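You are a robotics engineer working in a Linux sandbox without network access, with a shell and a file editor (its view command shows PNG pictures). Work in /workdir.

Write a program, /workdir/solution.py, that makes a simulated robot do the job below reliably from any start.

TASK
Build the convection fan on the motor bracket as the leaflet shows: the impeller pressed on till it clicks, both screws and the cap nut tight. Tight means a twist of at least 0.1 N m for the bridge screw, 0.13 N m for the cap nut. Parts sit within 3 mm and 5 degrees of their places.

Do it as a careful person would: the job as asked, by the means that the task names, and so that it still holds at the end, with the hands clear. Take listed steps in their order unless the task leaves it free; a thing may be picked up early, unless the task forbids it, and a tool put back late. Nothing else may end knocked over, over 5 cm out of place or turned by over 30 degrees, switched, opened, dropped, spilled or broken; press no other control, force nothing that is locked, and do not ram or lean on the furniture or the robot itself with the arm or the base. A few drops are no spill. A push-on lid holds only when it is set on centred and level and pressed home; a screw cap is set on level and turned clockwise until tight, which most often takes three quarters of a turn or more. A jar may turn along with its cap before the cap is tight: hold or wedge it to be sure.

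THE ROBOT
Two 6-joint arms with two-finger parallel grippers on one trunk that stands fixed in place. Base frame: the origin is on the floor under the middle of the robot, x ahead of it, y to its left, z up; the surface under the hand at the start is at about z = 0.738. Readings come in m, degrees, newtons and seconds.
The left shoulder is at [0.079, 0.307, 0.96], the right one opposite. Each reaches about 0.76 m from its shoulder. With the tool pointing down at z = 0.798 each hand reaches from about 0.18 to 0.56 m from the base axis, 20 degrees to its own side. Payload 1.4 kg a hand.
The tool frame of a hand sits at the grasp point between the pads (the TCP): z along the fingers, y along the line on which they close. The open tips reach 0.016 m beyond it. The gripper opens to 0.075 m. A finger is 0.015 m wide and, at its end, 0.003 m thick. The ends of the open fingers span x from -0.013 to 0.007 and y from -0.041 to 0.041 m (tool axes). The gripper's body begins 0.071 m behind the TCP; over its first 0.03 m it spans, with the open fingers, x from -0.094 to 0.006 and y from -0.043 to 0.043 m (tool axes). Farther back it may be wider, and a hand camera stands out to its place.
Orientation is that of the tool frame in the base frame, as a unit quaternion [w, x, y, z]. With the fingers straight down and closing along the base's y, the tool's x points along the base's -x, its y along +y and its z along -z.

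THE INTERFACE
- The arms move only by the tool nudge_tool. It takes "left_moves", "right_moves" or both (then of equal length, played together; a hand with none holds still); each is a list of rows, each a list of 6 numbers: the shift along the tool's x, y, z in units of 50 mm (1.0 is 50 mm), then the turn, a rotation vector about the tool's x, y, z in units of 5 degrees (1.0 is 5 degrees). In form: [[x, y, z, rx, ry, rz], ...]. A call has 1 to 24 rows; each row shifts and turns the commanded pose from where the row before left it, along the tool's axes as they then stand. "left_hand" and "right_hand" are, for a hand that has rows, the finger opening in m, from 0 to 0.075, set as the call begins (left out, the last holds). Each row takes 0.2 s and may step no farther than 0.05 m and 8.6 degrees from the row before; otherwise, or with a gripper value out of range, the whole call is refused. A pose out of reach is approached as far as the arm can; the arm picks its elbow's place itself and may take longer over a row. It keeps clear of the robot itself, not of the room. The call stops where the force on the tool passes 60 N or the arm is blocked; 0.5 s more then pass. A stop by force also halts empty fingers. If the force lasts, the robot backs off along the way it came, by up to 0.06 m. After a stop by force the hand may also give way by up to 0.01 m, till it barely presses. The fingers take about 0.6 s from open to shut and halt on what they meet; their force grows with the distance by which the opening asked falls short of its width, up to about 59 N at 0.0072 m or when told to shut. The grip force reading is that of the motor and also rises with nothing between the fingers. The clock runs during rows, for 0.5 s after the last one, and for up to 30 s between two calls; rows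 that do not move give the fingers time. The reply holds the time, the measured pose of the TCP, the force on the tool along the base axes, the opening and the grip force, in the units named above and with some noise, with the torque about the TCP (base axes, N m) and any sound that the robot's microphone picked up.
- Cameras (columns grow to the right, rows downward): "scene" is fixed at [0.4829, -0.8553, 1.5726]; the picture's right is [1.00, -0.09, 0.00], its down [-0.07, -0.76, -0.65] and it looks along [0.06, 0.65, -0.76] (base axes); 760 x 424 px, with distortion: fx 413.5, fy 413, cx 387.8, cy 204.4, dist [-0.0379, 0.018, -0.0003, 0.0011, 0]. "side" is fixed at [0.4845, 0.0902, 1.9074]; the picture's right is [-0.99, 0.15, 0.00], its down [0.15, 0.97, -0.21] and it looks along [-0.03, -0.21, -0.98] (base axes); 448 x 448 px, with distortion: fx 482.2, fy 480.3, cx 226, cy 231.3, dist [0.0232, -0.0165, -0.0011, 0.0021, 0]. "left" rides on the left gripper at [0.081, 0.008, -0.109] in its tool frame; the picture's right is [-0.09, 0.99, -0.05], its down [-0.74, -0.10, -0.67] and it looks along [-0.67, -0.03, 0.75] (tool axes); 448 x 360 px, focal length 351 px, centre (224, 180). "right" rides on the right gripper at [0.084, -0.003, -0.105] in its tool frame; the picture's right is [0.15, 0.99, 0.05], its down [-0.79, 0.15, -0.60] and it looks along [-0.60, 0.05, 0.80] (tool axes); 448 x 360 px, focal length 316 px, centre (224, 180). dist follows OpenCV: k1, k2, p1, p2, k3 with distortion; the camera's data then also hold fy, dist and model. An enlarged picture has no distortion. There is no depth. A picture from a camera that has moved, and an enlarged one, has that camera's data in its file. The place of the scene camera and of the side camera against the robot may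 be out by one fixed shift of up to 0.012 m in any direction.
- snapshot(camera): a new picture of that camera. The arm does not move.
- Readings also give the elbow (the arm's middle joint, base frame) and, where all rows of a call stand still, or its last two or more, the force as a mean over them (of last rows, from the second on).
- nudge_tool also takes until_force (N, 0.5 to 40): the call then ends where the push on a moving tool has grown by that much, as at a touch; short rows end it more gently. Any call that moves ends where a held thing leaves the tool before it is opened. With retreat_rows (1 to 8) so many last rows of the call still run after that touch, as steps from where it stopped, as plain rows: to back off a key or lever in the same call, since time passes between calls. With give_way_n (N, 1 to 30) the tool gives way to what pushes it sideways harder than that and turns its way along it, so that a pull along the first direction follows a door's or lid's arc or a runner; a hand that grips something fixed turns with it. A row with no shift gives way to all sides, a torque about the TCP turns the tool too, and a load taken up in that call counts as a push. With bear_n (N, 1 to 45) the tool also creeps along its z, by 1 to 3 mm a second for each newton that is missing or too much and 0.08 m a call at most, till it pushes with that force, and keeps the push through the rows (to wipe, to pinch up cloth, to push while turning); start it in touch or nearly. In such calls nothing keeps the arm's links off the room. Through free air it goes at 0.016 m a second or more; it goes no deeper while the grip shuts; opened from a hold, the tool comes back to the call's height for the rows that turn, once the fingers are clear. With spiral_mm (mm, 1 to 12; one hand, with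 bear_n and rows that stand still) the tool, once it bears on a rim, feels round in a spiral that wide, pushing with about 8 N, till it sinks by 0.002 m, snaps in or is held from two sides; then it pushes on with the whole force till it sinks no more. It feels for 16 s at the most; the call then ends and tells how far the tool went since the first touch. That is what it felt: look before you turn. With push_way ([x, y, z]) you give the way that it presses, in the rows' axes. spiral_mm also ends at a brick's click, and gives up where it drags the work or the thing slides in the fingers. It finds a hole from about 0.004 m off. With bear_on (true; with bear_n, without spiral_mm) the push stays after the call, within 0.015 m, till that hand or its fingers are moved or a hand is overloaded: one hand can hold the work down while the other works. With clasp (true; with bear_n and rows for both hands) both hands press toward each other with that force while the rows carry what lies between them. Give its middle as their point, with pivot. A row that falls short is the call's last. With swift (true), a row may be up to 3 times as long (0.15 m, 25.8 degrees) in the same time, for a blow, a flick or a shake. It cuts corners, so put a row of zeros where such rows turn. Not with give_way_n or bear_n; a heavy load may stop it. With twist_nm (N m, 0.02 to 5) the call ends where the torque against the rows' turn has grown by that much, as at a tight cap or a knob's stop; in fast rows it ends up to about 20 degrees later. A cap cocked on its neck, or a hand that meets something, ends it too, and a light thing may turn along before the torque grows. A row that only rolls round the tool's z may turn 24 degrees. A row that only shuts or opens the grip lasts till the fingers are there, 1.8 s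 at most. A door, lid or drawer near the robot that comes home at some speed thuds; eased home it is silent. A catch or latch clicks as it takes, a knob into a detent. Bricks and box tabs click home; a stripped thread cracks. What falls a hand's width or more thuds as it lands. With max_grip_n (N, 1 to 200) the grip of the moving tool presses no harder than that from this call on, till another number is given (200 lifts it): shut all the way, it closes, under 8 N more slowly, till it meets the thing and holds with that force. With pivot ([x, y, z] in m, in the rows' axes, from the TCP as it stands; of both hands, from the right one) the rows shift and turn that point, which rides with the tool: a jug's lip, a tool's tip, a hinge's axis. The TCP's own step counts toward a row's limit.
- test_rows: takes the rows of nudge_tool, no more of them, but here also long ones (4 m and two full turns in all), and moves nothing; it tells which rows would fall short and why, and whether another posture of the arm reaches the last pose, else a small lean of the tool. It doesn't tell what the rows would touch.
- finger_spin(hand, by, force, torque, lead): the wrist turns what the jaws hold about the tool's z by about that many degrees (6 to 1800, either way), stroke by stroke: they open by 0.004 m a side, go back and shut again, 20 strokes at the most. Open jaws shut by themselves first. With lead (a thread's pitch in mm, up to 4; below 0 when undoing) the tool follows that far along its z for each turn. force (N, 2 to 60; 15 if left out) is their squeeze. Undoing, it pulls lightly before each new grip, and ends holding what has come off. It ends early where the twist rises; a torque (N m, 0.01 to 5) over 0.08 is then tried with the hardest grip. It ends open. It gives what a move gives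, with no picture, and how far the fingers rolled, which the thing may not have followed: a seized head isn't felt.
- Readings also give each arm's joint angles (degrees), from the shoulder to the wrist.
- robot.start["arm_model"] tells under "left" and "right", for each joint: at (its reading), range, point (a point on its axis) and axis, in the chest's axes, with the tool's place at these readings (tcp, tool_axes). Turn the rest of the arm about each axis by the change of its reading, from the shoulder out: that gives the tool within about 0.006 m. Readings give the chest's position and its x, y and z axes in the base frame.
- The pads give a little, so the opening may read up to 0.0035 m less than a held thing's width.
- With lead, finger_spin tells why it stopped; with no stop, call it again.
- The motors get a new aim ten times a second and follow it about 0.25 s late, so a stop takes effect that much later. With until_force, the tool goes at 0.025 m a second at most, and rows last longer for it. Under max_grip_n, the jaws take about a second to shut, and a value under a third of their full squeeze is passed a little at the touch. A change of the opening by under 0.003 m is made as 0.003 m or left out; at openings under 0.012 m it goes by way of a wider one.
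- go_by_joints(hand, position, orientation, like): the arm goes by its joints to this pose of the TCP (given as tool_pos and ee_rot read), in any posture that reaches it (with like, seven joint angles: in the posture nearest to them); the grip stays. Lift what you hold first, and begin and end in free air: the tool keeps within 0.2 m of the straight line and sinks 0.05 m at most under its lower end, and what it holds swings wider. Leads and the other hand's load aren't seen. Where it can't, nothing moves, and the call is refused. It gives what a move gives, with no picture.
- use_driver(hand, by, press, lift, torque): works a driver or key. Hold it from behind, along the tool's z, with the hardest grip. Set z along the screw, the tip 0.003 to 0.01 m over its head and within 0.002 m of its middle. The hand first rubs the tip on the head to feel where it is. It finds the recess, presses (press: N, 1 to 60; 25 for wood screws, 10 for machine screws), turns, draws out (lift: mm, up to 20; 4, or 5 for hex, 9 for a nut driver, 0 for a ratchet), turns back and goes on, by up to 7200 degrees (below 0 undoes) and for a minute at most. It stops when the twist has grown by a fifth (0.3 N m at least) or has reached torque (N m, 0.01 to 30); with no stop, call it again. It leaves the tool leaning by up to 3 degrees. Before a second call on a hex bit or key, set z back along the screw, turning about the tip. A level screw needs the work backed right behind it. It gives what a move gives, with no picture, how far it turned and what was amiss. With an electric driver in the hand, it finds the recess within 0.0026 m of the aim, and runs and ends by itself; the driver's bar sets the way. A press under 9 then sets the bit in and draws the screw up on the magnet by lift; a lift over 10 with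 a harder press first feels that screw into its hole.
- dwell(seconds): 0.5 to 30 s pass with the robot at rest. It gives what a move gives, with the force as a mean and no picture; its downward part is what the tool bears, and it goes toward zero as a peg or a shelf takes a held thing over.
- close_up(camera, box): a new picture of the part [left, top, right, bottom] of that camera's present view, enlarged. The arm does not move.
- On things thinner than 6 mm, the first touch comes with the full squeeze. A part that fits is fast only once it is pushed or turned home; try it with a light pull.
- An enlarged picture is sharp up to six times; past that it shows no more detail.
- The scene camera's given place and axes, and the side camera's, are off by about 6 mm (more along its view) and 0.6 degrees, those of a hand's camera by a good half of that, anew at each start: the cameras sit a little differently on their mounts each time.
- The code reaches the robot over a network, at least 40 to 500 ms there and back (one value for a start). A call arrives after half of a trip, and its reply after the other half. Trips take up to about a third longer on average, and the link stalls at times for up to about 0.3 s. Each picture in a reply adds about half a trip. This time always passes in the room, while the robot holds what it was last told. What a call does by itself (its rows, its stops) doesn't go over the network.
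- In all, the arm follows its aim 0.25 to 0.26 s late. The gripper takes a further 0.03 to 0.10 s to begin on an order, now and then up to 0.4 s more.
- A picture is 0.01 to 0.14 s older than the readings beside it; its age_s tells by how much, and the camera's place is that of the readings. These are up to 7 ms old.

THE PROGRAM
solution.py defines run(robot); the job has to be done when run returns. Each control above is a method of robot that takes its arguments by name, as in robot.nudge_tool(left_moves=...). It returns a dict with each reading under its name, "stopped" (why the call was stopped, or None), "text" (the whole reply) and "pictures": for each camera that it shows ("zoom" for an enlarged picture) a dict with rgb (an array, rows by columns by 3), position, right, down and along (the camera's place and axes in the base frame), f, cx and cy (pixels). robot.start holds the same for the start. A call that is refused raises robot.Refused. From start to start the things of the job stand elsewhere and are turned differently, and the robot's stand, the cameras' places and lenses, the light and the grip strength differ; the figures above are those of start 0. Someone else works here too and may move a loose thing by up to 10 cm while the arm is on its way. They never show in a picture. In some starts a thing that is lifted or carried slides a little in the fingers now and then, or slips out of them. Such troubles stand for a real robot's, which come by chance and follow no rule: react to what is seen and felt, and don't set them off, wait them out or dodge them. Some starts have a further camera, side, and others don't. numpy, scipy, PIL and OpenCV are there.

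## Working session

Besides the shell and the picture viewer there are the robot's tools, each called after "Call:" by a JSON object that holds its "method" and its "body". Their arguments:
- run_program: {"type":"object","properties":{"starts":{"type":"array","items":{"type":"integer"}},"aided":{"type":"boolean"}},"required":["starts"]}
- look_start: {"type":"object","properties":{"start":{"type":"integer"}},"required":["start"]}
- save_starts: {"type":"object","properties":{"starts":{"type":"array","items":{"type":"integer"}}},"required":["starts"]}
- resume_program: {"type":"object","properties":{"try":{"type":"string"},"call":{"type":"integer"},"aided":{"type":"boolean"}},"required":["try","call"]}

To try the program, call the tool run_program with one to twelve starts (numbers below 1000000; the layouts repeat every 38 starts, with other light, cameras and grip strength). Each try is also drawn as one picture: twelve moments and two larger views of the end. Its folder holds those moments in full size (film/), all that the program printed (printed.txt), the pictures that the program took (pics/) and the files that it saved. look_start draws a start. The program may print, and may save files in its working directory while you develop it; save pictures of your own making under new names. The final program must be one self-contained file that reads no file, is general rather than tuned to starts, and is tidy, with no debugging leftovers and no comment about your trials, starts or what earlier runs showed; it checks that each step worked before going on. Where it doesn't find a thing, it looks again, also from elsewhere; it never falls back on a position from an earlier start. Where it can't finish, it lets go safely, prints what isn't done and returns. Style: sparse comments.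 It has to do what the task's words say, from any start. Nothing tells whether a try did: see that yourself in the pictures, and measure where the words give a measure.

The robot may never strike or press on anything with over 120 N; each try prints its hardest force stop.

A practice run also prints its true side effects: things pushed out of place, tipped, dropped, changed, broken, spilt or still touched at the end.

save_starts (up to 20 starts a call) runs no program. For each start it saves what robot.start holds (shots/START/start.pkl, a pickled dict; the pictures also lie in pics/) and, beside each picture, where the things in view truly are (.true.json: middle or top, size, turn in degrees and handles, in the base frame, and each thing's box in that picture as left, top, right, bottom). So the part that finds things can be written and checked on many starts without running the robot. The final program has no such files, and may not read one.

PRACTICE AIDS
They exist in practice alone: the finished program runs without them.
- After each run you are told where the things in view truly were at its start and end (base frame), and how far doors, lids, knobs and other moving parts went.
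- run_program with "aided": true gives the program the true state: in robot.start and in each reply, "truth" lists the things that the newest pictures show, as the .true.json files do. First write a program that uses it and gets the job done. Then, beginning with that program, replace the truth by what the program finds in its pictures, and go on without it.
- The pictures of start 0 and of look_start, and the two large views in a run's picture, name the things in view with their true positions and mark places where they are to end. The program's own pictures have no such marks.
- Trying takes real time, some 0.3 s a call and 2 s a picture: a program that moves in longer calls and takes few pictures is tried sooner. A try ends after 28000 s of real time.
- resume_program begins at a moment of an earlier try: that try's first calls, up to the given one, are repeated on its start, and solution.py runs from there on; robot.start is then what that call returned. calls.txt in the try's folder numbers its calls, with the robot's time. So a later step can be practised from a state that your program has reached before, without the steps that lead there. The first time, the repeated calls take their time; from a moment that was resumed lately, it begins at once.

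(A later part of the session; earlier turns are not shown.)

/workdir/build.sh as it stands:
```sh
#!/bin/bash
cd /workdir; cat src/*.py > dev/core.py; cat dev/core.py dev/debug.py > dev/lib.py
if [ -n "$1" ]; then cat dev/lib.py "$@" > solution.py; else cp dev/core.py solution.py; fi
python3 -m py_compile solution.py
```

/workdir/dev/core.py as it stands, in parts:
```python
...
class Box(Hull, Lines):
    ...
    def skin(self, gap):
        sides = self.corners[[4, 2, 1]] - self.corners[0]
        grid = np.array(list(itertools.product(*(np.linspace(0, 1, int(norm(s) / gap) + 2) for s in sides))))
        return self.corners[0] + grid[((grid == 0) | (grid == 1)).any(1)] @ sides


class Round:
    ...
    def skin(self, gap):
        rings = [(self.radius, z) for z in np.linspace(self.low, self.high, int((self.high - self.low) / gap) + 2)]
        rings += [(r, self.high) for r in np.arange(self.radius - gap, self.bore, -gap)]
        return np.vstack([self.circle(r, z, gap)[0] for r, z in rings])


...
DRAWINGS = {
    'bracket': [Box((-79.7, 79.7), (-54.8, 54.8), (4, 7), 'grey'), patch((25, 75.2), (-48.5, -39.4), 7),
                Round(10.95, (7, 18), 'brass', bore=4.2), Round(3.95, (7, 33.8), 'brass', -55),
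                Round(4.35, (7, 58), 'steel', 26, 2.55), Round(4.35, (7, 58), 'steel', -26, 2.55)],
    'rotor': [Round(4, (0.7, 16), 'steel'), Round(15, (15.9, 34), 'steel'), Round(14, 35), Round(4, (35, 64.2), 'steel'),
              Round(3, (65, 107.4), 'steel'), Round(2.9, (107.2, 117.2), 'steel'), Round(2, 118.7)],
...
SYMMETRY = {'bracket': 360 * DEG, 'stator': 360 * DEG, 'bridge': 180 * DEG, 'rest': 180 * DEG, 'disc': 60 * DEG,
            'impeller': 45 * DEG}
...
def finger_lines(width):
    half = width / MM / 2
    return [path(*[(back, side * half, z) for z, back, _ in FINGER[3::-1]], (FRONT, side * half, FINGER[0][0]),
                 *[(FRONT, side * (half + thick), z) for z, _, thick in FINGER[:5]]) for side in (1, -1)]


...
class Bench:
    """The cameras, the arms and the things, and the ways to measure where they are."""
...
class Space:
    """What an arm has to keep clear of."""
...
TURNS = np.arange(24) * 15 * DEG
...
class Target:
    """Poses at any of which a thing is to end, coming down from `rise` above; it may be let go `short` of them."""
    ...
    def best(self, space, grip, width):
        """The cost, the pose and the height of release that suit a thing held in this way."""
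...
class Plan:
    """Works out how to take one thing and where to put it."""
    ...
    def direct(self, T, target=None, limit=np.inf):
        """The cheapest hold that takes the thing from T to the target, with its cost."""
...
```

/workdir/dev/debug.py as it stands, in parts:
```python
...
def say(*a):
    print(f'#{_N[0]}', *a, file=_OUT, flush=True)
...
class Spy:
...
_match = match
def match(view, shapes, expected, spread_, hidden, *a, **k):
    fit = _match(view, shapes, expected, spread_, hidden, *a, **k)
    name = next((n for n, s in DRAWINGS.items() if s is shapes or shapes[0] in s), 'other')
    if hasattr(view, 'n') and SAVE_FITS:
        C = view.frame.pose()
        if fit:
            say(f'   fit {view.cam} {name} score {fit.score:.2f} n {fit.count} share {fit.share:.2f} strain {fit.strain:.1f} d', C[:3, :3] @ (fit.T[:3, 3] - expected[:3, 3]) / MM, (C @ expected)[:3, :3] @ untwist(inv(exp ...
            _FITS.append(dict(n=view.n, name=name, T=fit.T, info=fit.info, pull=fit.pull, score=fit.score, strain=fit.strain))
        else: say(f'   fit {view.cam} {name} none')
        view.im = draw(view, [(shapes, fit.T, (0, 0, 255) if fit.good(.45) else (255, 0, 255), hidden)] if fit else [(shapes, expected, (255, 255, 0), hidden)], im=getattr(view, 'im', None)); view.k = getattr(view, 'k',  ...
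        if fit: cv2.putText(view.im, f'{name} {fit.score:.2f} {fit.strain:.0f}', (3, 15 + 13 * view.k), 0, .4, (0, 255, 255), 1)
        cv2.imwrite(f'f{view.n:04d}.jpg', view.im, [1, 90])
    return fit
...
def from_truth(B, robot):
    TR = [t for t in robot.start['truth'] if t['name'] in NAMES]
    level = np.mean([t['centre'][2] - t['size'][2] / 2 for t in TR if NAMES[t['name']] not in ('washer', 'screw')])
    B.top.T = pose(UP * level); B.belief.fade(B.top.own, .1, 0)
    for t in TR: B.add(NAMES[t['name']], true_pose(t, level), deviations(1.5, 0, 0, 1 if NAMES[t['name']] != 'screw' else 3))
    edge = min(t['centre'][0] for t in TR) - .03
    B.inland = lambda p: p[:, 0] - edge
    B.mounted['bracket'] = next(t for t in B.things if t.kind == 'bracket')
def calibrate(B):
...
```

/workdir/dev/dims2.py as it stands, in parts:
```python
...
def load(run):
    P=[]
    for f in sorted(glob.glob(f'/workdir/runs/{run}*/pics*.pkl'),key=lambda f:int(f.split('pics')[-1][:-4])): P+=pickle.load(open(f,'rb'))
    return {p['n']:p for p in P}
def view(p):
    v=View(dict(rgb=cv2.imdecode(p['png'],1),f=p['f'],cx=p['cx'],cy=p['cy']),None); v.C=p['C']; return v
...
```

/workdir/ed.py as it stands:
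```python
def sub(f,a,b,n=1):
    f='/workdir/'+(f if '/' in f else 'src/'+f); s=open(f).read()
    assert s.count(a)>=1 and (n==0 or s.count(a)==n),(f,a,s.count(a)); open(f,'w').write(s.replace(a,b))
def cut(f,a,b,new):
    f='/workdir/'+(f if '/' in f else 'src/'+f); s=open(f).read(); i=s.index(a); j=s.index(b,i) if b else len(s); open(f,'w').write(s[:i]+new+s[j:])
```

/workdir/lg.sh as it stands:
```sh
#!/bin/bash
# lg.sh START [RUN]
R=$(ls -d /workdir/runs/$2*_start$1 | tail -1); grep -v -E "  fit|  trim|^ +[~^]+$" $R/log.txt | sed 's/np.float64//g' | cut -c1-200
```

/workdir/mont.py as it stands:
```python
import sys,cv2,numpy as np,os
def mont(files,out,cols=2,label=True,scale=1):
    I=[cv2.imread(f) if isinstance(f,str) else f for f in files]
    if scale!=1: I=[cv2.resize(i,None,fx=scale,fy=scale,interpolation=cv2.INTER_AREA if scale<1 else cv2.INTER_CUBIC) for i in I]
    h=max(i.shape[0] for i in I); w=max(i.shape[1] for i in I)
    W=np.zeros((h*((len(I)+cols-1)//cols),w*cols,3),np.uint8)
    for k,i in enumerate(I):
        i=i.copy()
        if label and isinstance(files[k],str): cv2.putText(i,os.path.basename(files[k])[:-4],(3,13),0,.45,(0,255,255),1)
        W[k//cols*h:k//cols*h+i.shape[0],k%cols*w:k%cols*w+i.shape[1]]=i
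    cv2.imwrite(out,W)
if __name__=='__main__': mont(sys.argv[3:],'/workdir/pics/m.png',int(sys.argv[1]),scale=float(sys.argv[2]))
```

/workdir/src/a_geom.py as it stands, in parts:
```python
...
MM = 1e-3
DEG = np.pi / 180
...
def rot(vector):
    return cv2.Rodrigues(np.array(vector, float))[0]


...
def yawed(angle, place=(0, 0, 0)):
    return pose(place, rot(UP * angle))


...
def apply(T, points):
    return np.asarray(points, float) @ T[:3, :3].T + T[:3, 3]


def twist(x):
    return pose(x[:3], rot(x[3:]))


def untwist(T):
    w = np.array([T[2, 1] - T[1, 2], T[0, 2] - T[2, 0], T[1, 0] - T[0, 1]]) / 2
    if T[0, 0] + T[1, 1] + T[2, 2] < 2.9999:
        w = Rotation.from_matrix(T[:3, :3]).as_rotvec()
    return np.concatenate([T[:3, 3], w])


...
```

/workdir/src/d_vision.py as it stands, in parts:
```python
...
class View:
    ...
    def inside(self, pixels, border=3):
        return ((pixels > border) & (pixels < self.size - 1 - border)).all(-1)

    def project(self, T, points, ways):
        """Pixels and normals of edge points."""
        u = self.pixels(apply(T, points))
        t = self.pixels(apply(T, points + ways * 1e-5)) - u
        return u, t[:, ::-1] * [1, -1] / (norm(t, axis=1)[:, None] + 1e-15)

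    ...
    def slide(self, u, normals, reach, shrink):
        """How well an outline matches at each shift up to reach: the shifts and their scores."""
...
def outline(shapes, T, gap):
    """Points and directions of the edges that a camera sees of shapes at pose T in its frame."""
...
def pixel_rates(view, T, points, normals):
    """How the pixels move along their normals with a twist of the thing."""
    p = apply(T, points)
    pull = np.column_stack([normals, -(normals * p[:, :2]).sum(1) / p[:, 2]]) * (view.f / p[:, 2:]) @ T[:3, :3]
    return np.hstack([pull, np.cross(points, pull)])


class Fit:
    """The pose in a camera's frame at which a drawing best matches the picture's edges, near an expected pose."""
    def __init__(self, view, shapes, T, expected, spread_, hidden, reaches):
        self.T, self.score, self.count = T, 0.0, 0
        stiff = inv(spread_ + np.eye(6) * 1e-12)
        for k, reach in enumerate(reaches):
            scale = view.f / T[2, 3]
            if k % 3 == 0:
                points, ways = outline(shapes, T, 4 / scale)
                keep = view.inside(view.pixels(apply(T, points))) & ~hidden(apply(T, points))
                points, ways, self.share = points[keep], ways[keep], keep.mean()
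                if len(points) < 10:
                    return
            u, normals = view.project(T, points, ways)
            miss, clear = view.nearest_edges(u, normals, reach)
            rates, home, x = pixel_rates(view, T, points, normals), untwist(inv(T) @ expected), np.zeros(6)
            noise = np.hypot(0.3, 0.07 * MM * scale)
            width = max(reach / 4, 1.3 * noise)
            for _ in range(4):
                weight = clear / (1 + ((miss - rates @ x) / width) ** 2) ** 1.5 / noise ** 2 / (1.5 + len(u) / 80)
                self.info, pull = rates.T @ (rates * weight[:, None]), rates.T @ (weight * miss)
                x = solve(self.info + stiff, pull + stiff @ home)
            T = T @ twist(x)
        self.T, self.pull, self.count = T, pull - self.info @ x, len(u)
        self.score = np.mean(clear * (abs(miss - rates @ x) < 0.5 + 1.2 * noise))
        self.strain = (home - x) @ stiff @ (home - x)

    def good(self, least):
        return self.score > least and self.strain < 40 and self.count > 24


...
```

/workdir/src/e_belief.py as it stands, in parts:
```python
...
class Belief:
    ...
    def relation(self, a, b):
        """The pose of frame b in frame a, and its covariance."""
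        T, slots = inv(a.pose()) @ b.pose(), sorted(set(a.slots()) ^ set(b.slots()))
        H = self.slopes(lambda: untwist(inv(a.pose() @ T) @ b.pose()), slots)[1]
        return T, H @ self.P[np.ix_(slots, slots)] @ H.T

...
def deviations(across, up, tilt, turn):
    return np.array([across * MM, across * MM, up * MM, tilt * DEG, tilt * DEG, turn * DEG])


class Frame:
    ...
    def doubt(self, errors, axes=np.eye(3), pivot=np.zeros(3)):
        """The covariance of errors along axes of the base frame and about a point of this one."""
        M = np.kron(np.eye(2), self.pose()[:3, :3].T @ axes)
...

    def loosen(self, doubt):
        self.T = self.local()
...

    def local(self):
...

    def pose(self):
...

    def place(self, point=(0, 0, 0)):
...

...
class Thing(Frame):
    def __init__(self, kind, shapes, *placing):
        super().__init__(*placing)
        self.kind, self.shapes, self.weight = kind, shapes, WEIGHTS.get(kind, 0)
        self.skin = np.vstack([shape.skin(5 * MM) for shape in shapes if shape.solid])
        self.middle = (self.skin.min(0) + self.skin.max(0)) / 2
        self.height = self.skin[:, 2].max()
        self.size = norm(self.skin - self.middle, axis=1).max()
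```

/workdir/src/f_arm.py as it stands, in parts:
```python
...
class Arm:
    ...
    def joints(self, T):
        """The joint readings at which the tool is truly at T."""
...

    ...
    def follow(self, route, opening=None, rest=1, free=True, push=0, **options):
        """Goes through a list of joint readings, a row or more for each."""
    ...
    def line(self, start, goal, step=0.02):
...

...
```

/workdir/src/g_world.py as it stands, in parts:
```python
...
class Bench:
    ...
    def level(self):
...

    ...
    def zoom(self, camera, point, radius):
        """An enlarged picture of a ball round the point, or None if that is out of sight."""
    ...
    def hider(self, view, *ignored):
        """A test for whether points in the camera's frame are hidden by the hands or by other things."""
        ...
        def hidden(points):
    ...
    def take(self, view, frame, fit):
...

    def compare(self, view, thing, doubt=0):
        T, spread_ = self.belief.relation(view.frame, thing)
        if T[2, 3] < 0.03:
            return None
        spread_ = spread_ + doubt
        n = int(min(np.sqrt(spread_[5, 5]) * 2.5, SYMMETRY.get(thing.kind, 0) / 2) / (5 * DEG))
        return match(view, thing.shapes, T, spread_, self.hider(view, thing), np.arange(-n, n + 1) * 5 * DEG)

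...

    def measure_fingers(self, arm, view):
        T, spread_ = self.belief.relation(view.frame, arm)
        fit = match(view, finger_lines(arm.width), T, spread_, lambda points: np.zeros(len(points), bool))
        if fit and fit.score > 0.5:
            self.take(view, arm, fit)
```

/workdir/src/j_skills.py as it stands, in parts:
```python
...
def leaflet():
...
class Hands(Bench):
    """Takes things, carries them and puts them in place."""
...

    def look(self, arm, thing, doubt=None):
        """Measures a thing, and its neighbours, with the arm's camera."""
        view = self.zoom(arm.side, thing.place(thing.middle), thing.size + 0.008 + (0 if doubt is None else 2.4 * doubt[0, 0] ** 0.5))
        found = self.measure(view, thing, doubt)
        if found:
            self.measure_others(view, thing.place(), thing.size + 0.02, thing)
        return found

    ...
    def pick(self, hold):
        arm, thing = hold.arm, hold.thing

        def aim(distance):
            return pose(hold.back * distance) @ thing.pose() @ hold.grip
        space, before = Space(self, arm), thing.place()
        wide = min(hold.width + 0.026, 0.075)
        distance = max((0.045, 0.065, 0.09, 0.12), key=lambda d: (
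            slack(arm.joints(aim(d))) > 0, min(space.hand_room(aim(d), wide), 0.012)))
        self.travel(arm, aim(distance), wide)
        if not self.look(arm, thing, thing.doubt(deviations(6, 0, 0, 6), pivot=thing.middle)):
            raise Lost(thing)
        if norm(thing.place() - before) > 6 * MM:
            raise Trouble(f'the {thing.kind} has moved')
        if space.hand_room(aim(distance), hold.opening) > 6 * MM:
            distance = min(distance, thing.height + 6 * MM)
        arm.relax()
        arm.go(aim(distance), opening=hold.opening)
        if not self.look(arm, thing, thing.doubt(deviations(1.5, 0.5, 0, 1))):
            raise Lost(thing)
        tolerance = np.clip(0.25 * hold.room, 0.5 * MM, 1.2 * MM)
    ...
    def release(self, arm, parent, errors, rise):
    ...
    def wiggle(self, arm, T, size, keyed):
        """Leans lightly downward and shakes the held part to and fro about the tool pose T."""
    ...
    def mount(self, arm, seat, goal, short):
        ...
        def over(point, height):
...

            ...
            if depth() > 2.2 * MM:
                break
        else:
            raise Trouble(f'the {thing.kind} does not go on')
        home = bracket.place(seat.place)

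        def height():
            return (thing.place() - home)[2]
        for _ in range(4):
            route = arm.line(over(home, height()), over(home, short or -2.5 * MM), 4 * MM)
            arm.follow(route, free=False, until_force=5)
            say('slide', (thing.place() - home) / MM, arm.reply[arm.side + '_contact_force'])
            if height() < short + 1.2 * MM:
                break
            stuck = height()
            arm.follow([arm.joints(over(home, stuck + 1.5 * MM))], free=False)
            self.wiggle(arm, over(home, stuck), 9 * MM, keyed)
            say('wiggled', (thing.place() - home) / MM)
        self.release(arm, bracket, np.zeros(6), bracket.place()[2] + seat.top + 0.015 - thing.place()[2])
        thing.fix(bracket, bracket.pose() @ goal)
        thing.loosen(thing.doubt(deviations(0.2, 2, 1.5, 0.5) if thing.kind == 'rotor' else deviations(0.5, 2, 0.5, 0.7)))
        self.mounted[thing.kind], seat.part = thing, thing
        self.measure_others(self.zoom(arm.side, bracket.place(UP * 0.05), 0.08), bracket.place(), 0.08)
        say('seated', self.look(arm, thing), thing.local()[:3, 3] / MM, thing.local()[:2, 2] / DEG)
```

View /workdir/pics/m.png

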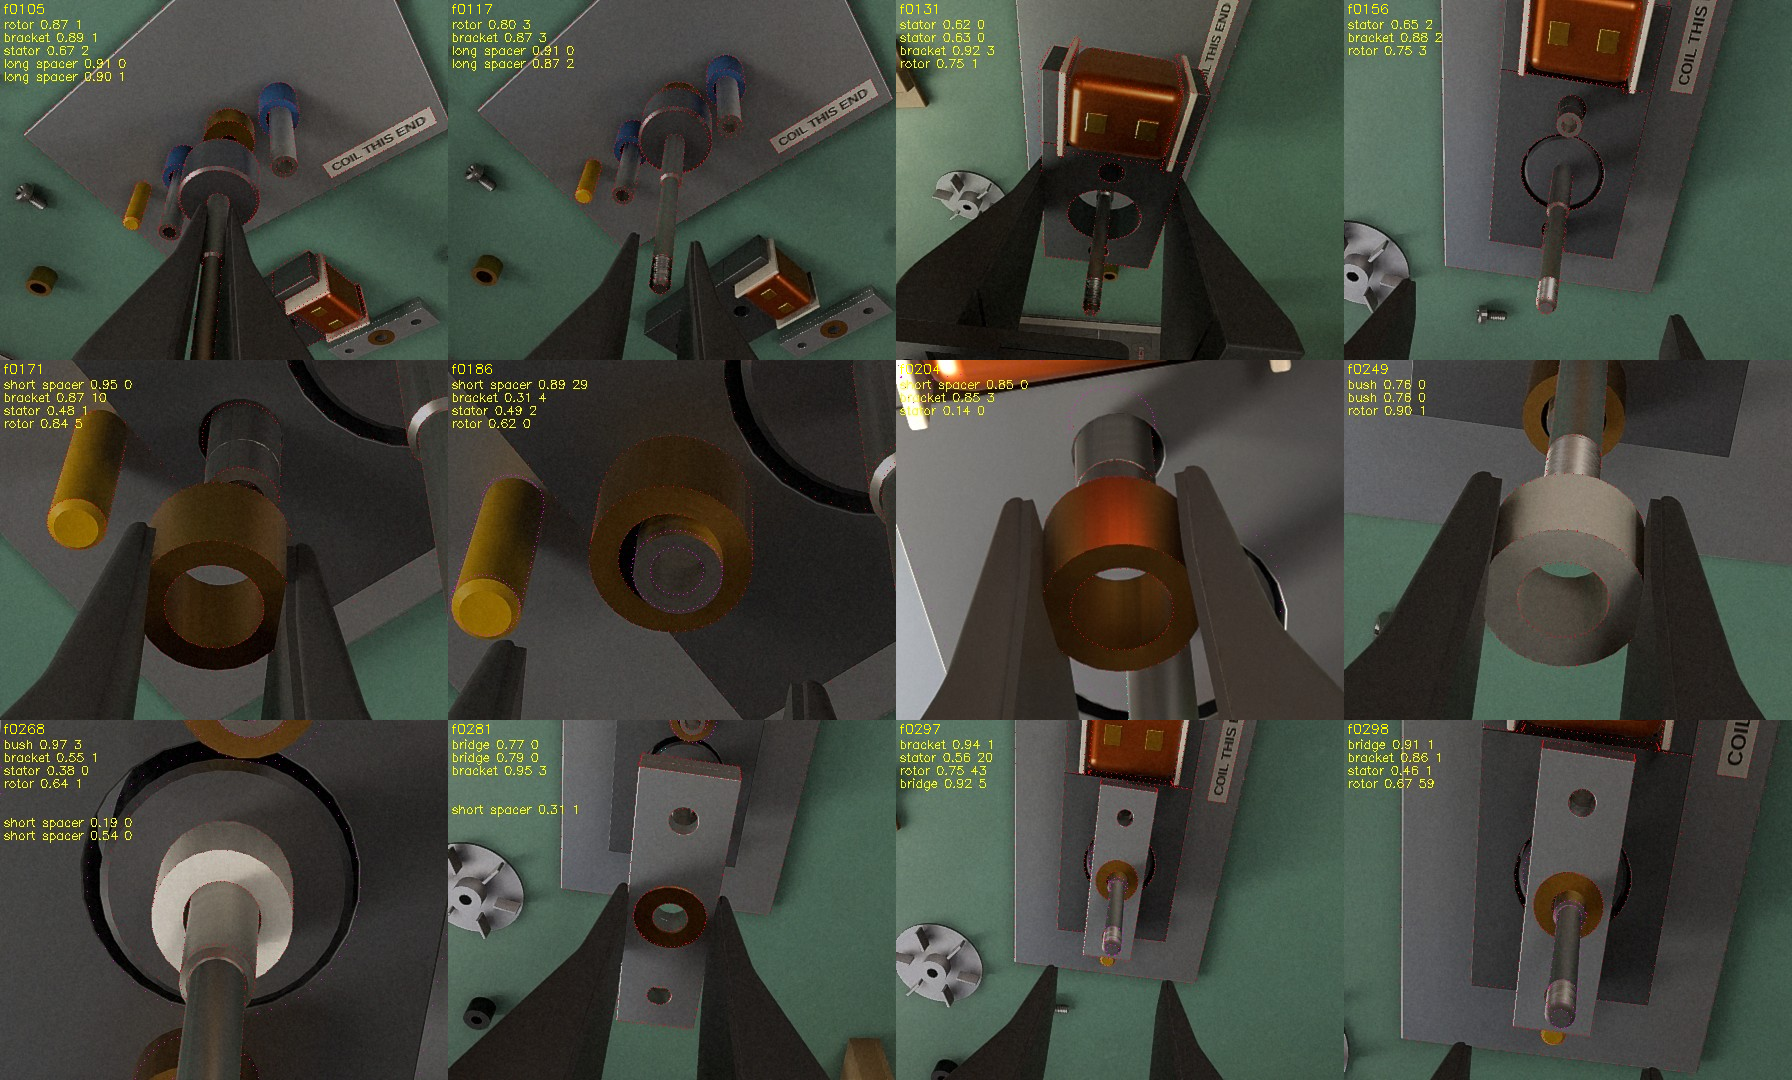

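```bash
cd /workdir && python3 - <<'E'
from ed import *
cut('d_vision.py','def match(',None,'''def match(view, shapes, guesses, hidden):
    """Searches round each guessed pose, as far as its spread allows, and gives the best Fit or None."""
    starts = []
    for T, spread_ in guesses:
        points, ways = outline(shapes, T, 4 * T[2, 3] / view.f)
        rates = pixel_rates(view, T, np.tile(points.mean(0), (2, 1)), np.eye(2))
        blur = rates @ spread_ @ rates.T + np.eye(2)
        reach = min(3.5 * np.sqrt(np.linalg.eigvalsh(blur)[1]), 200)
        u, normals = view.project(T, points, ways)
        keep = view.inside(u, -reach / 3) & ~hidden(apply(T, points))
        if keep.sum() < 10:
            continue
        shrink = int(np.clip(np.ptp(u[keep], axis=0).max() / 70, 1, max(1, min(reach / 8, 3))))
        shifts, score = view.slide(u[keep], normals[keep], reach, shrink)
        score -= 0.004 * ((shifts @ inv(blur)) * shifts).sum(-1)
        peaks = score >= cv2.dilate(score, np.ones((5, 5), np.uint8))
        for k in np.argsort(-score[peaks])[:2]:
            step = spread_ @ rates.T @ solve(blur, shifts[peaks][k])
            starts.append((score[peaks][k], T @ twist(step), T, spread_, shrink))
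    starts.sort(key=lambda start: -start[0])
    fits = [Fit(view, shapes, T, home, spread_, hidden, (3 + 2 * shrink, 2 + 2 * shrink, 3 + shrink, 4, 3, 3))
            for score, T, home, spread_, shrink in starts[:min(2 + len(guesses) // 3, 6)] if score > 0.7 * starts[0][0]]
    return max((fit for fit in fits if fit.count), key=lambda fit: fit.score - 0.003 * fit.strain, default=None)


''')
sub('d_vision.py',"self.T, self.score, self.count = T, 0.0, 0","self.T, self.expected, self.score, self.count = T, expected, 0.0, 0")
cut('g_world.py','    def compare(','    def measure_fingers','''    def compare(self, view, thing, doubt=0, turn=0):
        T, spread_ = self.belief.relation(view.frame, thing)
        if T[2, 3] < 0.03:
            return None
        guesses = []
        for M in thing.turns(turn):
            R = np.kron(np.eye(2), M[:3, :3])
            guesses.append((T @ M, R.T @ spread_ @ R + doubt))
        return match(view, thing.shapes, guesses, self.hider(view, thing))

    def measure(self, view, thing, doubt=None, least=0.45, turn=0):
        """Looks for a thing at its expected place, or shifted and turned, and learns from it. Tells if it is there."""
        if view is None:
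            return False
        fit = self.compare(view, thing)
        if doubt is not None and (fit is None or fit.score < 0.8 or fit.strain > 20):
            shifted = self.compare(view, thing, doubt, turn)
            if shifted and shifted.good(least) and not (fit and fit.good(shifted.score - 0.07) and fit.strain < 25):
                thing.loosen(doubt)
                thing.T, fit = inv(thing.parent.pose()) @ view.frame.pose() @ shifted.expected, shifted
        if fit and fit.good(least):
            self.take(view, thing, fit)
            return True
        return False

''')
sub('g_world.py','''        T, spread_ = self.belief.relation(view.frame, arm)
        fit = match(view, finger_lines(arm.width), T, spread_, lambda points: np.zeros(len(points), bool))''','''        guess = self.belief.relation(view.frame, arm)
        fit = match(view, finger_lines(arm.width), [guess], lambda points: np.zeros(len(points), bool))''')
sub('e_belief.py','''        self.size = norm(self.skin - self.middle, axis=1).max()
''','''        self.size = norm(self.skin - self.middle, axis=1).max()

    def turns(self, most):
        """Steps of turning about the vertical through its middle, as far as they make it look different."""
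        up, step = self.pose()[2, :3], np.clip(6 * MM / self.size, 5 * DEG, 15 * DEG)
        n = int(round(min(most, SYMMETRY.get(self.kind, 0) / 2 if abs(up[2]) > 0.9 else np.pi) / step))
        return [pose(self.middle, rot(up * k * step)) @ pose(-self.middle) for k in range(-n, n + 1)]
''')
sub('j_skills.py',"def look(self, arm, thing, doubt=None):","def look(self, arm, thing, doubt=None, turn=0):")
sub('j_skills.py',"found = self.measure(view, thing, doubt)","found = self.measure(view, thing, doubt, turn=turn)")
sub('j_skills.py',"thing.doubt(deviations(6, 0, 0, 6), pivot=thing.middle)):","thing.doubt(deviations(6, 0, 0, 6), pivot=thing.middle), np.pi):")
sub('j_skills.py',"space, before = Space(self, arm), thing.place()","space, before = Space(self, arm), thing.pose()")
sub('j_skills.py',"if norm(thing.place() - before) > 6 * MM:","if norm(untwist(inv(before) @ thing.pose()) / deviations(6, 6, 8, 8)) > 1:")
cut('j_skills.py',"        for _ in range(4):\n            route = arm.line(over(home","        self.release(arm, bracket",'''        snags = 0
        while snags < 3 and height() > short + 1.2 * MM:
            wanted = max(height() - 0.016, short or -3 * MM)
            arm.follow(arm.line(over(home, height()), over(home, wanted), 4 * MM), free=False)
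            say('slide', wanted / MM, (thing.place() - home) / MM, arm.reply[arm.side + '_contact_force'])
            stuck = height()
            if stuck > max(wanted + 3 * MM, 2 * MM):
                arm.follow([arm.joints(over(home, stuck + 1.5 * MM))], free=False)
                self.wiggle(arm, over(home, stuck), 9 * MM, keyed)
                snags += 1
                say('wiggled', (thing.place() - home) / MM)
            elif wanted <= short:
                break
''')
sub('j_skills.py',"        self.mounted[thing.kind], seat.part = thing, thing\n","""        if seat.guide == 'rotor' or thing.kind == 'stator':
            self.mounted['rotor'].loosen(self.mounted['rotor'].doubt(deviations(0.05, 0, 0.5, 0)))
        self.mounted[thing.kind], seat.part = thing, thing
""")
sub('dev/debug.py',"def match(view, shapes, expected, spread_, hidden, *a, **k):\n    fit = _match(view, shapes, expected, spread_, hidden, *a, **k)","def match(view, shapes, guesses, hidden):\n    fit = _match(view, shapes, guesses, hidden); expected = guesses[len(guesses) // 2][0]")
open('dev/debug.py','a').write('''
class _P(_pk.Pickler):
    def persistent_id(s, o):
        if isinstance(o, Spy): return 'robot'
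        if isinstance(o, type) and globals().get(o.__name__) is o and o.__module__ == Spy.__module__: return 'c:' + o.__name__
        if isinstance(o, list):
            for k, v in DRAWINGS.items():
                if v is o: return 'd:' + k
def save_state(obj):
    with open(f'state{_N[0]}.pkl', 'wb') as f: _P(f).dump(obj)
    say('CHECKPOINT')
def load_state(run, n, robot):
    class U(_pk.Unpickler):
        def persistent_load(s, p): return robot if p == 'robot' else globals()[p[2:]] if p[0] == 'c' else DRAWINGS[p[2:]]
    _N[0] = n
    return U(open(f'/workdir/runs/{run}/state{n}.pkl', 'rb')).load()
''')
E
cat > dev/e11.py <<'E'
def one(B,seat):
    br=B.mounted['bracket']
    turns={'stator':TURNS[:1],'bridge':TURNS[::12]}.get(seat.kind,TURNS)
    tc={'screw':lambda t:(t/(60*DEG))**2,'nut':lambda t:(t/(4*DEG))**2,'impeller':lambda t:(t/(15*DEG))**2}.get(seat.kind,lambda t:(t/(25*DEG))**2)
    target=lambda:Target([br.pose()@yawed(a,seat.place) for a in turns],seat.top+.015-seat.place[2],tc,0 if seat.kind in('screw','nut') else .012)
    for k in range(3):
      try:
        tg=target()
        cost,hold=min((Plan(B,t).direct(t.pose(),tg) for t in B.things if t.kind==seat.kind and t.parent is B.top),key=lambda p:p[0])
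        say('PLAN',seat.kind,cost,hold and (hold.arm.side,hold.tilt/DEG,hold.opening,hold.cost))
        B.pick(hold); A=hold.arm; break
      except Trouble as e: say('TROUBLE',e)
    c,T,short=target().best(Space(B,A),inv(A.held.local()),hold.width); say('goal',c,short)
    B.mount(A,seat,T,short)
def main(robot):
    B=Hands(robot); from_truth(B,robot); calibrate(B); B.seats=leaflet()
    B.clutter=apply(pose([.62,.14,B.level()]),Box((-45,45),(-45,45),(0,240)).skin(.01))
    for t in B.things:
        if t.kind=='screw':
            for c in B.fixed: B.measure(B.zoom(c,t.place(t.middle),.02),t,t.doubt(deviations(2,0,0,8),pivot=t.middle),turn=np.pi)
    for seat in B.seats[:9]:
        one(B,seat); save_state(B)
E
./build.sh dev/e11.py; python3 - <<'E'
import pickle,numpy as np,json
st=pickle.load(open('/workdir/shots/15/start.pkl','rb'))
print(list(st['pictures']))
p=st['pictures']['scene']; print(p['rgb'].shape,p['position'])
E
python3 mont.py 2 1 shots/15/pics/*.png
```

```text
['scene', 'right', 'left', 'side']
(424, 760, 3) [0.6943 0.2417 1.5754]
```

View /workdir/pics/m.png

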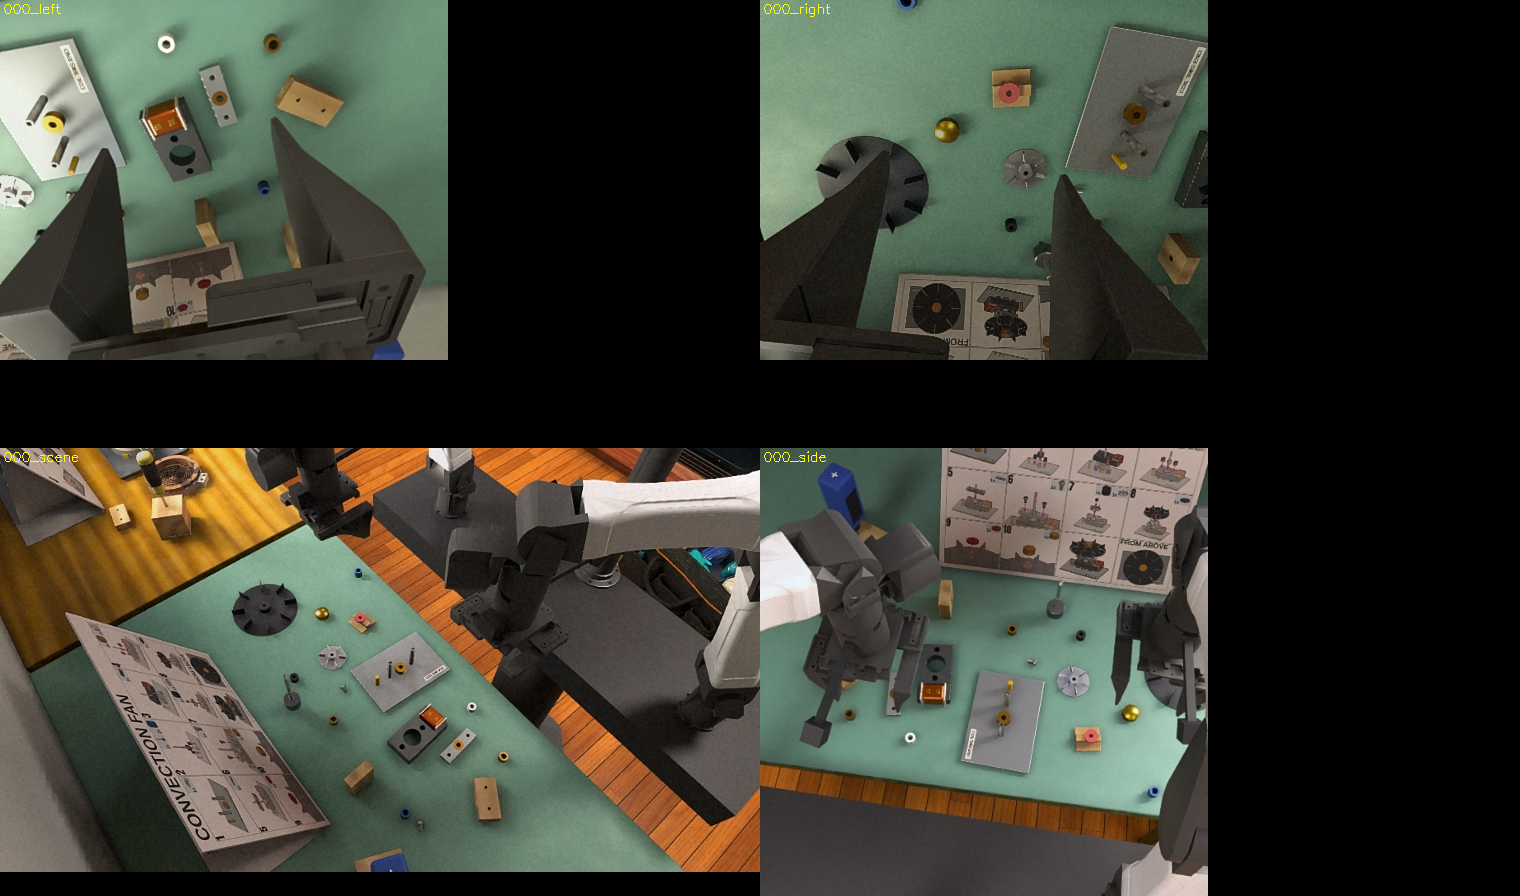

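Call:
{"method": "run_program", "body": {"starts": [15], "aided": true}}

```text
start 15: the program ran to its end; ended at 93 s after 56 calls; force stops 0; side effects: none; picture: runs/022_start15/film.png
truly, at the start (base frame, m): motor bracket middle [0.346, -0.109, 0.766], turned 178.0 degrees; long spacer middle [0.263, -0.356, 0.745], turned -176.0 degrees; short spacer middle [0.51, -0.101, 0.743], turned -133.0 degrees; long spacer middle [0.516, 0.11, 0.745], turned 119.0 degrees; short spacer middle [0.317, 0.14, 0.743], turned -38.0 degrees; motor rotor middle [0.552, -0.17, 0.797], turned 16.0 degrees; motor stator middle [0.407, 0.014, 0.752], turned -174.0 degrees; thrust bush middle [0.293, 0.034, 0.743], turned 10.0 degrees; bearing bridge middle [0.364, 0.075, 0.742], turned -173.0 degrees; cooling disc middle [0.432, -0.215, 0.743], turned -45.0 degrees; shaft collar middle [0.518, -0.22, 0.743], turned -88.0 degrees; fiber washer middle [0.337, -0.251, 0.752], turned 82.0 degrees; bridge screw middle [0.456, -0.143, 0.741], turned -6.0 degrees; bridge screw middle [0.508, 0.141, 0.741], turned 141.0 degrees; fan impeller middle [0.475, -0.4, 0.746], turned -159.0 degrees; cap nut middle [0.388, -0.313, 0.746], turned -105.0 degrees
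truly, at the end (base frame, m): motor bracket middle [0.346, -0.109, 0.766], turned 178.0 degrees; long spacer middle [0.372, -0.111, 0.752], turned -138.0 degrees; short spacer middle [0.51, -0.101, 0.743], turned -133.0 degrees; long spacer middle [0.516, 0.11, 0.745], turned 119.0 degrees; short spacer middle [0.317, 0.14, 0.743], turned -38.0 degrees; motor rotor middle [0.552, -0.17, 0.797], turned 16.0 degrees; motor stator middle [0.407, 0.014, 0.752], turned -174.0 degrees; thrust bush middle [0.293, 0.034, 0.743], turned 10.0 degrees; bearing bridge middle [0.364, 0.075, 0.742], turned -173.0 degrees; cooling disc middle [0.432, -0.215, 0.743], turned -45.0 degrees; shaft collar middle [0.518, -0.22, 0.743], turned -88.0 degrees; fiber washer middle [0.337, -0.251, 0.752], turned 82.0 degrees; bridge screw middle [0.456, -0.143, 0.741], turned -6.0 degrees; bridge screw middle [0.508, 0.141, 0.741], turned 141.0 degrees; fan impeller middle [0.475, -0.4, 0.746], turned -159.0 degrees; cap nut middle [0.388, -0.313, 0.746], turned -105.0 degrees
EXC ne(B,seat); save_state(B)
                 ~~~~~~~~~~^^^
  File "solution.py", line 1500, in save_state
    with open(f'state{_N[0]}.pkl', 'wb') as f: _P(f).dump(obj)
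                                               ~~~~~~~~~~^^^^^
AttributeError: Can't get local object 'from_truth.<locals>.<lambda>'
```

```bash
cd /workdir && python3 - <<'E'
from ed import *
sub('dev/debug.py',"    B.inland = lambda p: p[:, 0] - edge\n","    B.edge = edge\n")
open('dev/debug.py','a').write("if not hasattr(Bench, 'inland'): Bench.inland = lambda s, p: p[:, 0] - s.edge\n")
E
sed -i 's/pose(\[.62,.14,B.level()\]),Box((-45,45),(-45,45)/pose([.615,.15,B.level()]),Box((-35,35),(-35,35)/' dev/e11.py; ./build.sh dev/e11.py; ./lg.sh 15 | cut -c1-120 | head -20; grep screw runs/022_start15/log.txt | head
```

```text
#22 PLAN long spacer 0.09809879612678694 ('right', (0.0), (0.034), (0.053817201077248716))
#28 pick miss [ 0.31 -0.49  0.83]
#29 width 14.7 56.1
#30 goal 0.043622371380678995 0.0
#42 peck long spacer 0 [-2.04 -0.23 -6.24] [-0.6, -0.4, 0.3]
#43 slide 28.75576066617115 [-0.83  0.41 41.99] [1.8, 1.1, 13.0]
#45 wiggled [-0.68  0.07 42.99]
#46 slide 26.988638936836796 [-1.01  0.72 41.71] [1.2, 0.9, 12.9]
#48 wiggled [-0.65  0.52 43.56]
#49 slide 27.56215239888361 [-0.84  0.7  41.78] [1.0, 0.1, 12.4]
#51 wiggled [ 0.25 -0.31 37.13]
#56 seated True [-26.41   0.59   6.8 ] [0.17 0.15]
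#56 Traceback (most recent call last):
  File "solution.py", line 1466, in run
    try: main(Spy(robot))
  File "solution.py", line 1528, in main
    one(B,seat); save_state(B)
  File "solution.py", line 1500, in save_state
    with open(f'state{_N[0]}.pkl', 'wb') as f: _P(f).dump(obj)
AttributeError: Can't get local object 'from_truth.<locals>.<lambda>'
#19    fit scene screw score 0.40 n 82 share 1.00 strain 2.1 d [ 13.16 -11.56   1.56] [-0.44 -0.42 -1.04]
#19    fit scene screw score 0.83 n 95 share 1.00 strain 4.1 d [ 13.92  -1.37 -11.34] [ -0.8    0.62 176.71]
#20    fit side screw none
#20    fit side screw none
#21    fit scene screw score 0.75 n 126 share 1.00 strain 4.0 d [ 3.72  1.37 -1.99] [-0.17 -0.15 -4.32]
#21    fit scene screw score 0.76 n 126 share 1.00 strain 2.0 d [ 3.66  1.33 -2.27] [-0.15 -0.11 -4.41]
#22    fit side screw score 0.70 n 85 share 1.00 strain 2.2 d [  9.13  -2.52 -12.66] [-0.25 -0.07  0.27]
#22    fit side screw score 0.71 n 85 share 1.00 strain 2.0 d [  9.29  -2.39 -13.  ] [-0.21 -0.04  0.5 ]
```

Call:
{"method": "run_program", "body": {"starts": [15], "aided": true}}

```text
start 15: the program ran to its end; ended at 482 s after 298 calls; force stops 0; side effects: cf screw1 is still touched; picture: runs/023_start15/film.png
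truly, at the start (base frame, m): motor bracket middle [0.346, -0.109, 0.766], turned 178.0 degrees; long spacer middle [0.263, -0.356, 0.745], turned -176.0 degrees; short spacer middle [0.51, -0.101, 0.743], turned -133.0 degrees; long spacer middle [0.516, 0.11, 0.745], turned 119.0 degrees; short spacer middle [0.317, 0.14, 0.743], turned -38.0 degrees; motor rotor middle [0.552, -0.17, 0.797], turned 16.0 degrees; motor stator middle [0.407, 0.014, 0.752], turned -174.0 degrees; thrust bush middle [0.293, 0.034, 0.743], turned 10.0 degrees; bearing bridge middle [0.364, 0.075, 0.742], turned -173.0 degrees; cooling disc middle [0.432, -0.215, 0.743], turned -45.0 degrees; shaft collar middle [0.518, -0.22, 0.743], turned -88.0 degrees; fiber washer middle [0.337, -0.251, 0.752], turned 82.0 degrees; bridge screw middle [0.456, -0.143, 0.741], turned -6.0 degrees; bridge screw middle [0.508, 0.141, 0.741], turned 141.0 degrees; fan impeller middle [0.475, -0.4, 0.746], turned -159.0 degrees; cap nut middle [0.388, -0.313, 0.746], turned -105.0 degrees
truly, at the end (base frame, m): motor bracket middle [0.346, -0.109, 0.766], turned 177.0 degrees; long spacer middle [0.373, -0.111, 0.752], turned -123.0 degrees; short spacer middle [0.321, -0.108, 0.786], turned 154.0 degrees; short spacer middle [0.373, -0.111, 0.786], turned -86.0 degrees; motor rotor middle [0.346, -0.109, 0.804], turned 43.0 degrees; motor stator middle [0.331, -0.109, 0.775], turned 177.0 degrees; thrust bush middle [0.347, -0.109, 0.786], turned -48.0 degrees; bearing bridge middle [0.346, -0.109, 0.797], turned 177.0 degrees; cooling disc middle [0.432, -0.215, 0.743], turned -45.0 degrees; shaft collar middle [0.518, -0.22, 0.743], turned -88.0 degrees; fiber washer middle [0.337, -0.251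, 0.752], turned 82.0 degrees; bridge screw middle [0.456, -0.143, 0.741], turned -6.0 degrees; bridge screw middle [0.51, 0.141, 0.771], turned 144.0 degrees; fan impeller middle [0.475, -0.4, 0.746], turned -159.0 degrees; cap nut middle [0.388, -0.313, 0.746], turned -105.0 degrees; rotor block middle [0.542, 0.02, 0.762], turned 95.0 degrees
EXC A,seat,T,short)
    ~~~~~~~^^^^^^^^^^^^^^^^
  File "solution.py", line 1347, in mount
    goal = inv(bracket.pose()) @ goal
           ~~~~~~~~~~~~~~~~~~~~^~~~~~
ValueError: matmul: Input operand 1 does not have enough dimensions (has 0, gufunc core with signature (n?,k),(k,m?)->(n?,m?) requires 1)
```

```bash
cd /workdir && ./lg.sh 15 023 | grep -v -E "REPLY|width|goal|pick miss" | cut -c1-120 | sed -n '10,200p' | sed 's/\(\.[0-9][0-9]\)[0-9]*/\1/g'; tail -32 runs/023_start15/log.txt | head -20 | cut -c1-150; cd runs/023_start15; python3 ../../mont.py 3 1.3 $(ls f*.jpg | tail -3)
```

```text
#60 CHECKPOINT
#60 PLAN long spacer 0.22 ('left', (0.0), (0.03), (0.09))
#87 peck long spacer 0 [-1.3   1.65 -3.94] [-1.9, 2.0, -0.6]
#88 slide 31.06 [-0.36  0.27 42.53] [2.6, -1.6, 11.9]
#90 wiggled [-1.06 -0.18 35.79]
#91 slide 19.79 [-0.54 -0.67 21.08] [0.6, 0.5, 1.7]
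#92 slide 5.08 [-0.93 -1.    5.7 ] [0.1, 0.0, 0.9]
#93 slide -3.0 [-0.66  0.59 -0.27] [-0.2, -0.1, 4.7]
#98 seated True [25.92 -0.65  6.78] [ 0.08 -0.09]
#98 CHECKPOINT
#98 PLAN rotor 0.12 ('right', (8.0), (0.02), (0.01))
#117 peck rotor 0 [-0.51 -0.55 -6.93] [-1.1, -0.6, -3.0]
#118 slide -3.0 [-0.37 -0.12 -1.7 ] [0.1, -0.1, 6.1]
#123 seated True [-0.02  0.05  7.59] [0.2  0.17]
#123 CHECKPOINT
#123 PLAN stator 1.49 ('right', (8.0), (0.07), (0.11))
#143 peck stator 0 [-0.42  0.25 -0.52] [-0.8, -1.6, -0.9]
#144 wiggled [ 0.46 -0.36 -5.35]
#145 slide 13.64 [-0.05  0.2  27.15] [0.7, -0.2, 12.0]
#147 wiggled [ 0.76  0.23 23.29]
#148 slide 12.0 [-0.25  0.34 14.78] [-0.3, 0.7, -1.1]
#153 seated True [-0.61  0.13 22.67] [-0.2  -1.37]
#153 CHECKPOINT
#153 PLAN short spacer 0.03 ('right', (0.0), (0.03), (0.03))
#155 TROUBLE the short spacer has moved
#155 PLAN short spacer 0.16 ('right', (8.0), (0.03), (0.01))
#174 peck short spacer 0 [-0.91 -0.47 -3.78] [-0.7, 0.4, 0.0]
#175 slide -3.0 [-0.47 -0.66  7.27] [0.9, -1.0, 13.3]
#177 wiggled [1.2  0.07 5.16]
#178 slide -3.0 [ 0.5  -0.3  -0.61] [-0.2, 1.7, 3.2]
#183 seated True [-26.42   0.45  42.63] [0.17 0.04]
#183 CHECKPOINT
#183 PLAN short spacer 0.24 ('right', (0.0), (0.03), (0.18))
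#201 peck short spacer 0 [-0.86 -0.27 -0.18] [-1.7, -1.6, 4.0]
#202 wiggled [-4.4   0.46  0.51]
#206 peck short spacer 1 [-0.65 -0.46 -0.49] [-1.7, -1.0, 4.4]
#207 wiggled [-3.98  0.99  0.62]
#216 peck short spacer 2 [-1.52 -0.35 -4.  ] [0.2, -0.7, 0.4]
#217 slide -3.0 [-0.59  0.06  6.64] [-0.7, 0.6, 7.5]
#219 wiggled [ 0.44 -0.4   3.57]
#220 slide -3.0 [0.96 0.06 2.04] [0.6, 0.6, 8.3]
#222 wiggled [1.12 0.26 2.95]
#223 slide -3.0 [0.6  0.57 2.01] [0.3, 0.7, 5.4]
#225 wiggled [ 1.22 -0.27  2.86]
#230 seated True [25.46  0.72 42.69] [-0.1   0.36]
#230 CHECKPOINT
#230 PLAN bush 0.05 ('right', (0.0), (0.03), (0.00))
#246 peck bush 0 [-1.74 -1.32 -4.4 ] [-0.9, -1.2, 0.0]
#247 slide 63.09 [ 0.29  0.25 63.68] [-0.1, -0.2, 1.1]
#248 slide 47.67 [ 0.86  0.22 48.29] [0.4, -1.2, 1.3]
#249 slide 32.29 [ 0.91  0.92 32.35] [-0.1, -0.8, 0.1]
#250 slide 16.35 [-0.24  2.2  28.54] [0.2, -0.5, 9.7]
#252 wiggled [ 2.4  -2.66 23.74]
#253 slide 7.73 [0.67 0.34 9.33] [-0.2, -0.6, 1.0]
#254 slide -3.0 [0.75 0.21 0.88] [0.1, 0.0, 4.0]
#259 seated True [ 0.08 -0.08 43.38] [ 0.21 -0.  ]
#259 CHECKPOINT
#259 PLAN bridge 0.18 ('right', (0.0), (0.04), (0.13))
#277 peck bridge 0 [-2.01 -0.51 -4.45] [-1.6, -1.1, 0.9]
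#278 slide 51.03 [-1.15 -0.63 50.07] [0.3, -0.6, 0.8]
#279 slide 34.07 [-0.32 -0.5  33.3 ] [-0.4, -0.3, 0.5]
#280 slide 17.29 [ 0.05 -0.44 17.72] [0.5, 0.1, 0.7]
#281 slide 1.71 [0.42 0.41 2.71] [-0.3, -0.5, 1.7]
#282 slide -3.0 [-0.1  -0.09  0.01] [0.7, -0.8, 5.0]
#287 seated True [ 0.73  0.5  56.1 ] [-0.23  0.22]
#287 CHECKPOINT
#287 PLAN screw 0.90 ('right', (50.0), (0.02), (0.61))
#298 Traceback (most recent call last):
  File "solution.py", line 1466, in run
    try: main(Spy(robot))
  File "solution.py", line 1529, in main
    one(B,seat); save_state(B)
  File "solution.py", line 1521, in one
    B.mount(A,seat,T,short)
  File "solution.py", line 1347, in mount
ValueError: matmul: Input operand 1 does not have enough dimensions (has 0, gufunc core with signature (n?,k),(k,m?)->(n

#298 real 543.44 cpu 19.62
#287    fit right short spacer none
#287    fit right short spacer none
#287    fit right bush none
#287 seated True [ 0.73  0.5  56.1 ] [-0.23  0.22]
#287 CHECKPOINT
#287 PLAN screw 0.9066334955653529 ('right', np.float64(50.0), np.float64(0.029), np.float64(0.6177385846498099))
#289    fit right screw score 0.54 n 108 share 1.00 strain 8.2 d [-2.11  2.46 -1.33] [0.03 0.15 0.22]
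#289    fit right screw score 0.53 n 108 share 1.00 strain 2.8 d [-2.39  3.51 -1.51] [-0.1   0.11  3.77]
#292    fit right screw score 0.57 n 133 share 1.00 strain 2.7 d [-0.73  1.48  0.24] [ 0.07 -0.01  0.16]
#292    fit right screw score 0.55 n 133 share 1.00 strain 1.2 d [-0.5   1.82  0.17] [ 0.04 -0.01  0.37]
#293   trim [-1.45  2.5  -0.75  0.  ]
#294   trim [ 0.96  1.41 -0.12  0.  ]
#295   trim [ 0.29  1.23 -0.25  0.  ]
#296 pick miss [0.84 0.42 0.94]
#297 width 9.5 56.1
#298 goal inf 0
#298 Traceback (most recent call last):
  File "solution.py", line 1466, in run
    try: main(Spy(robot))
         ~~~~^^^^^^^^^^^^
```

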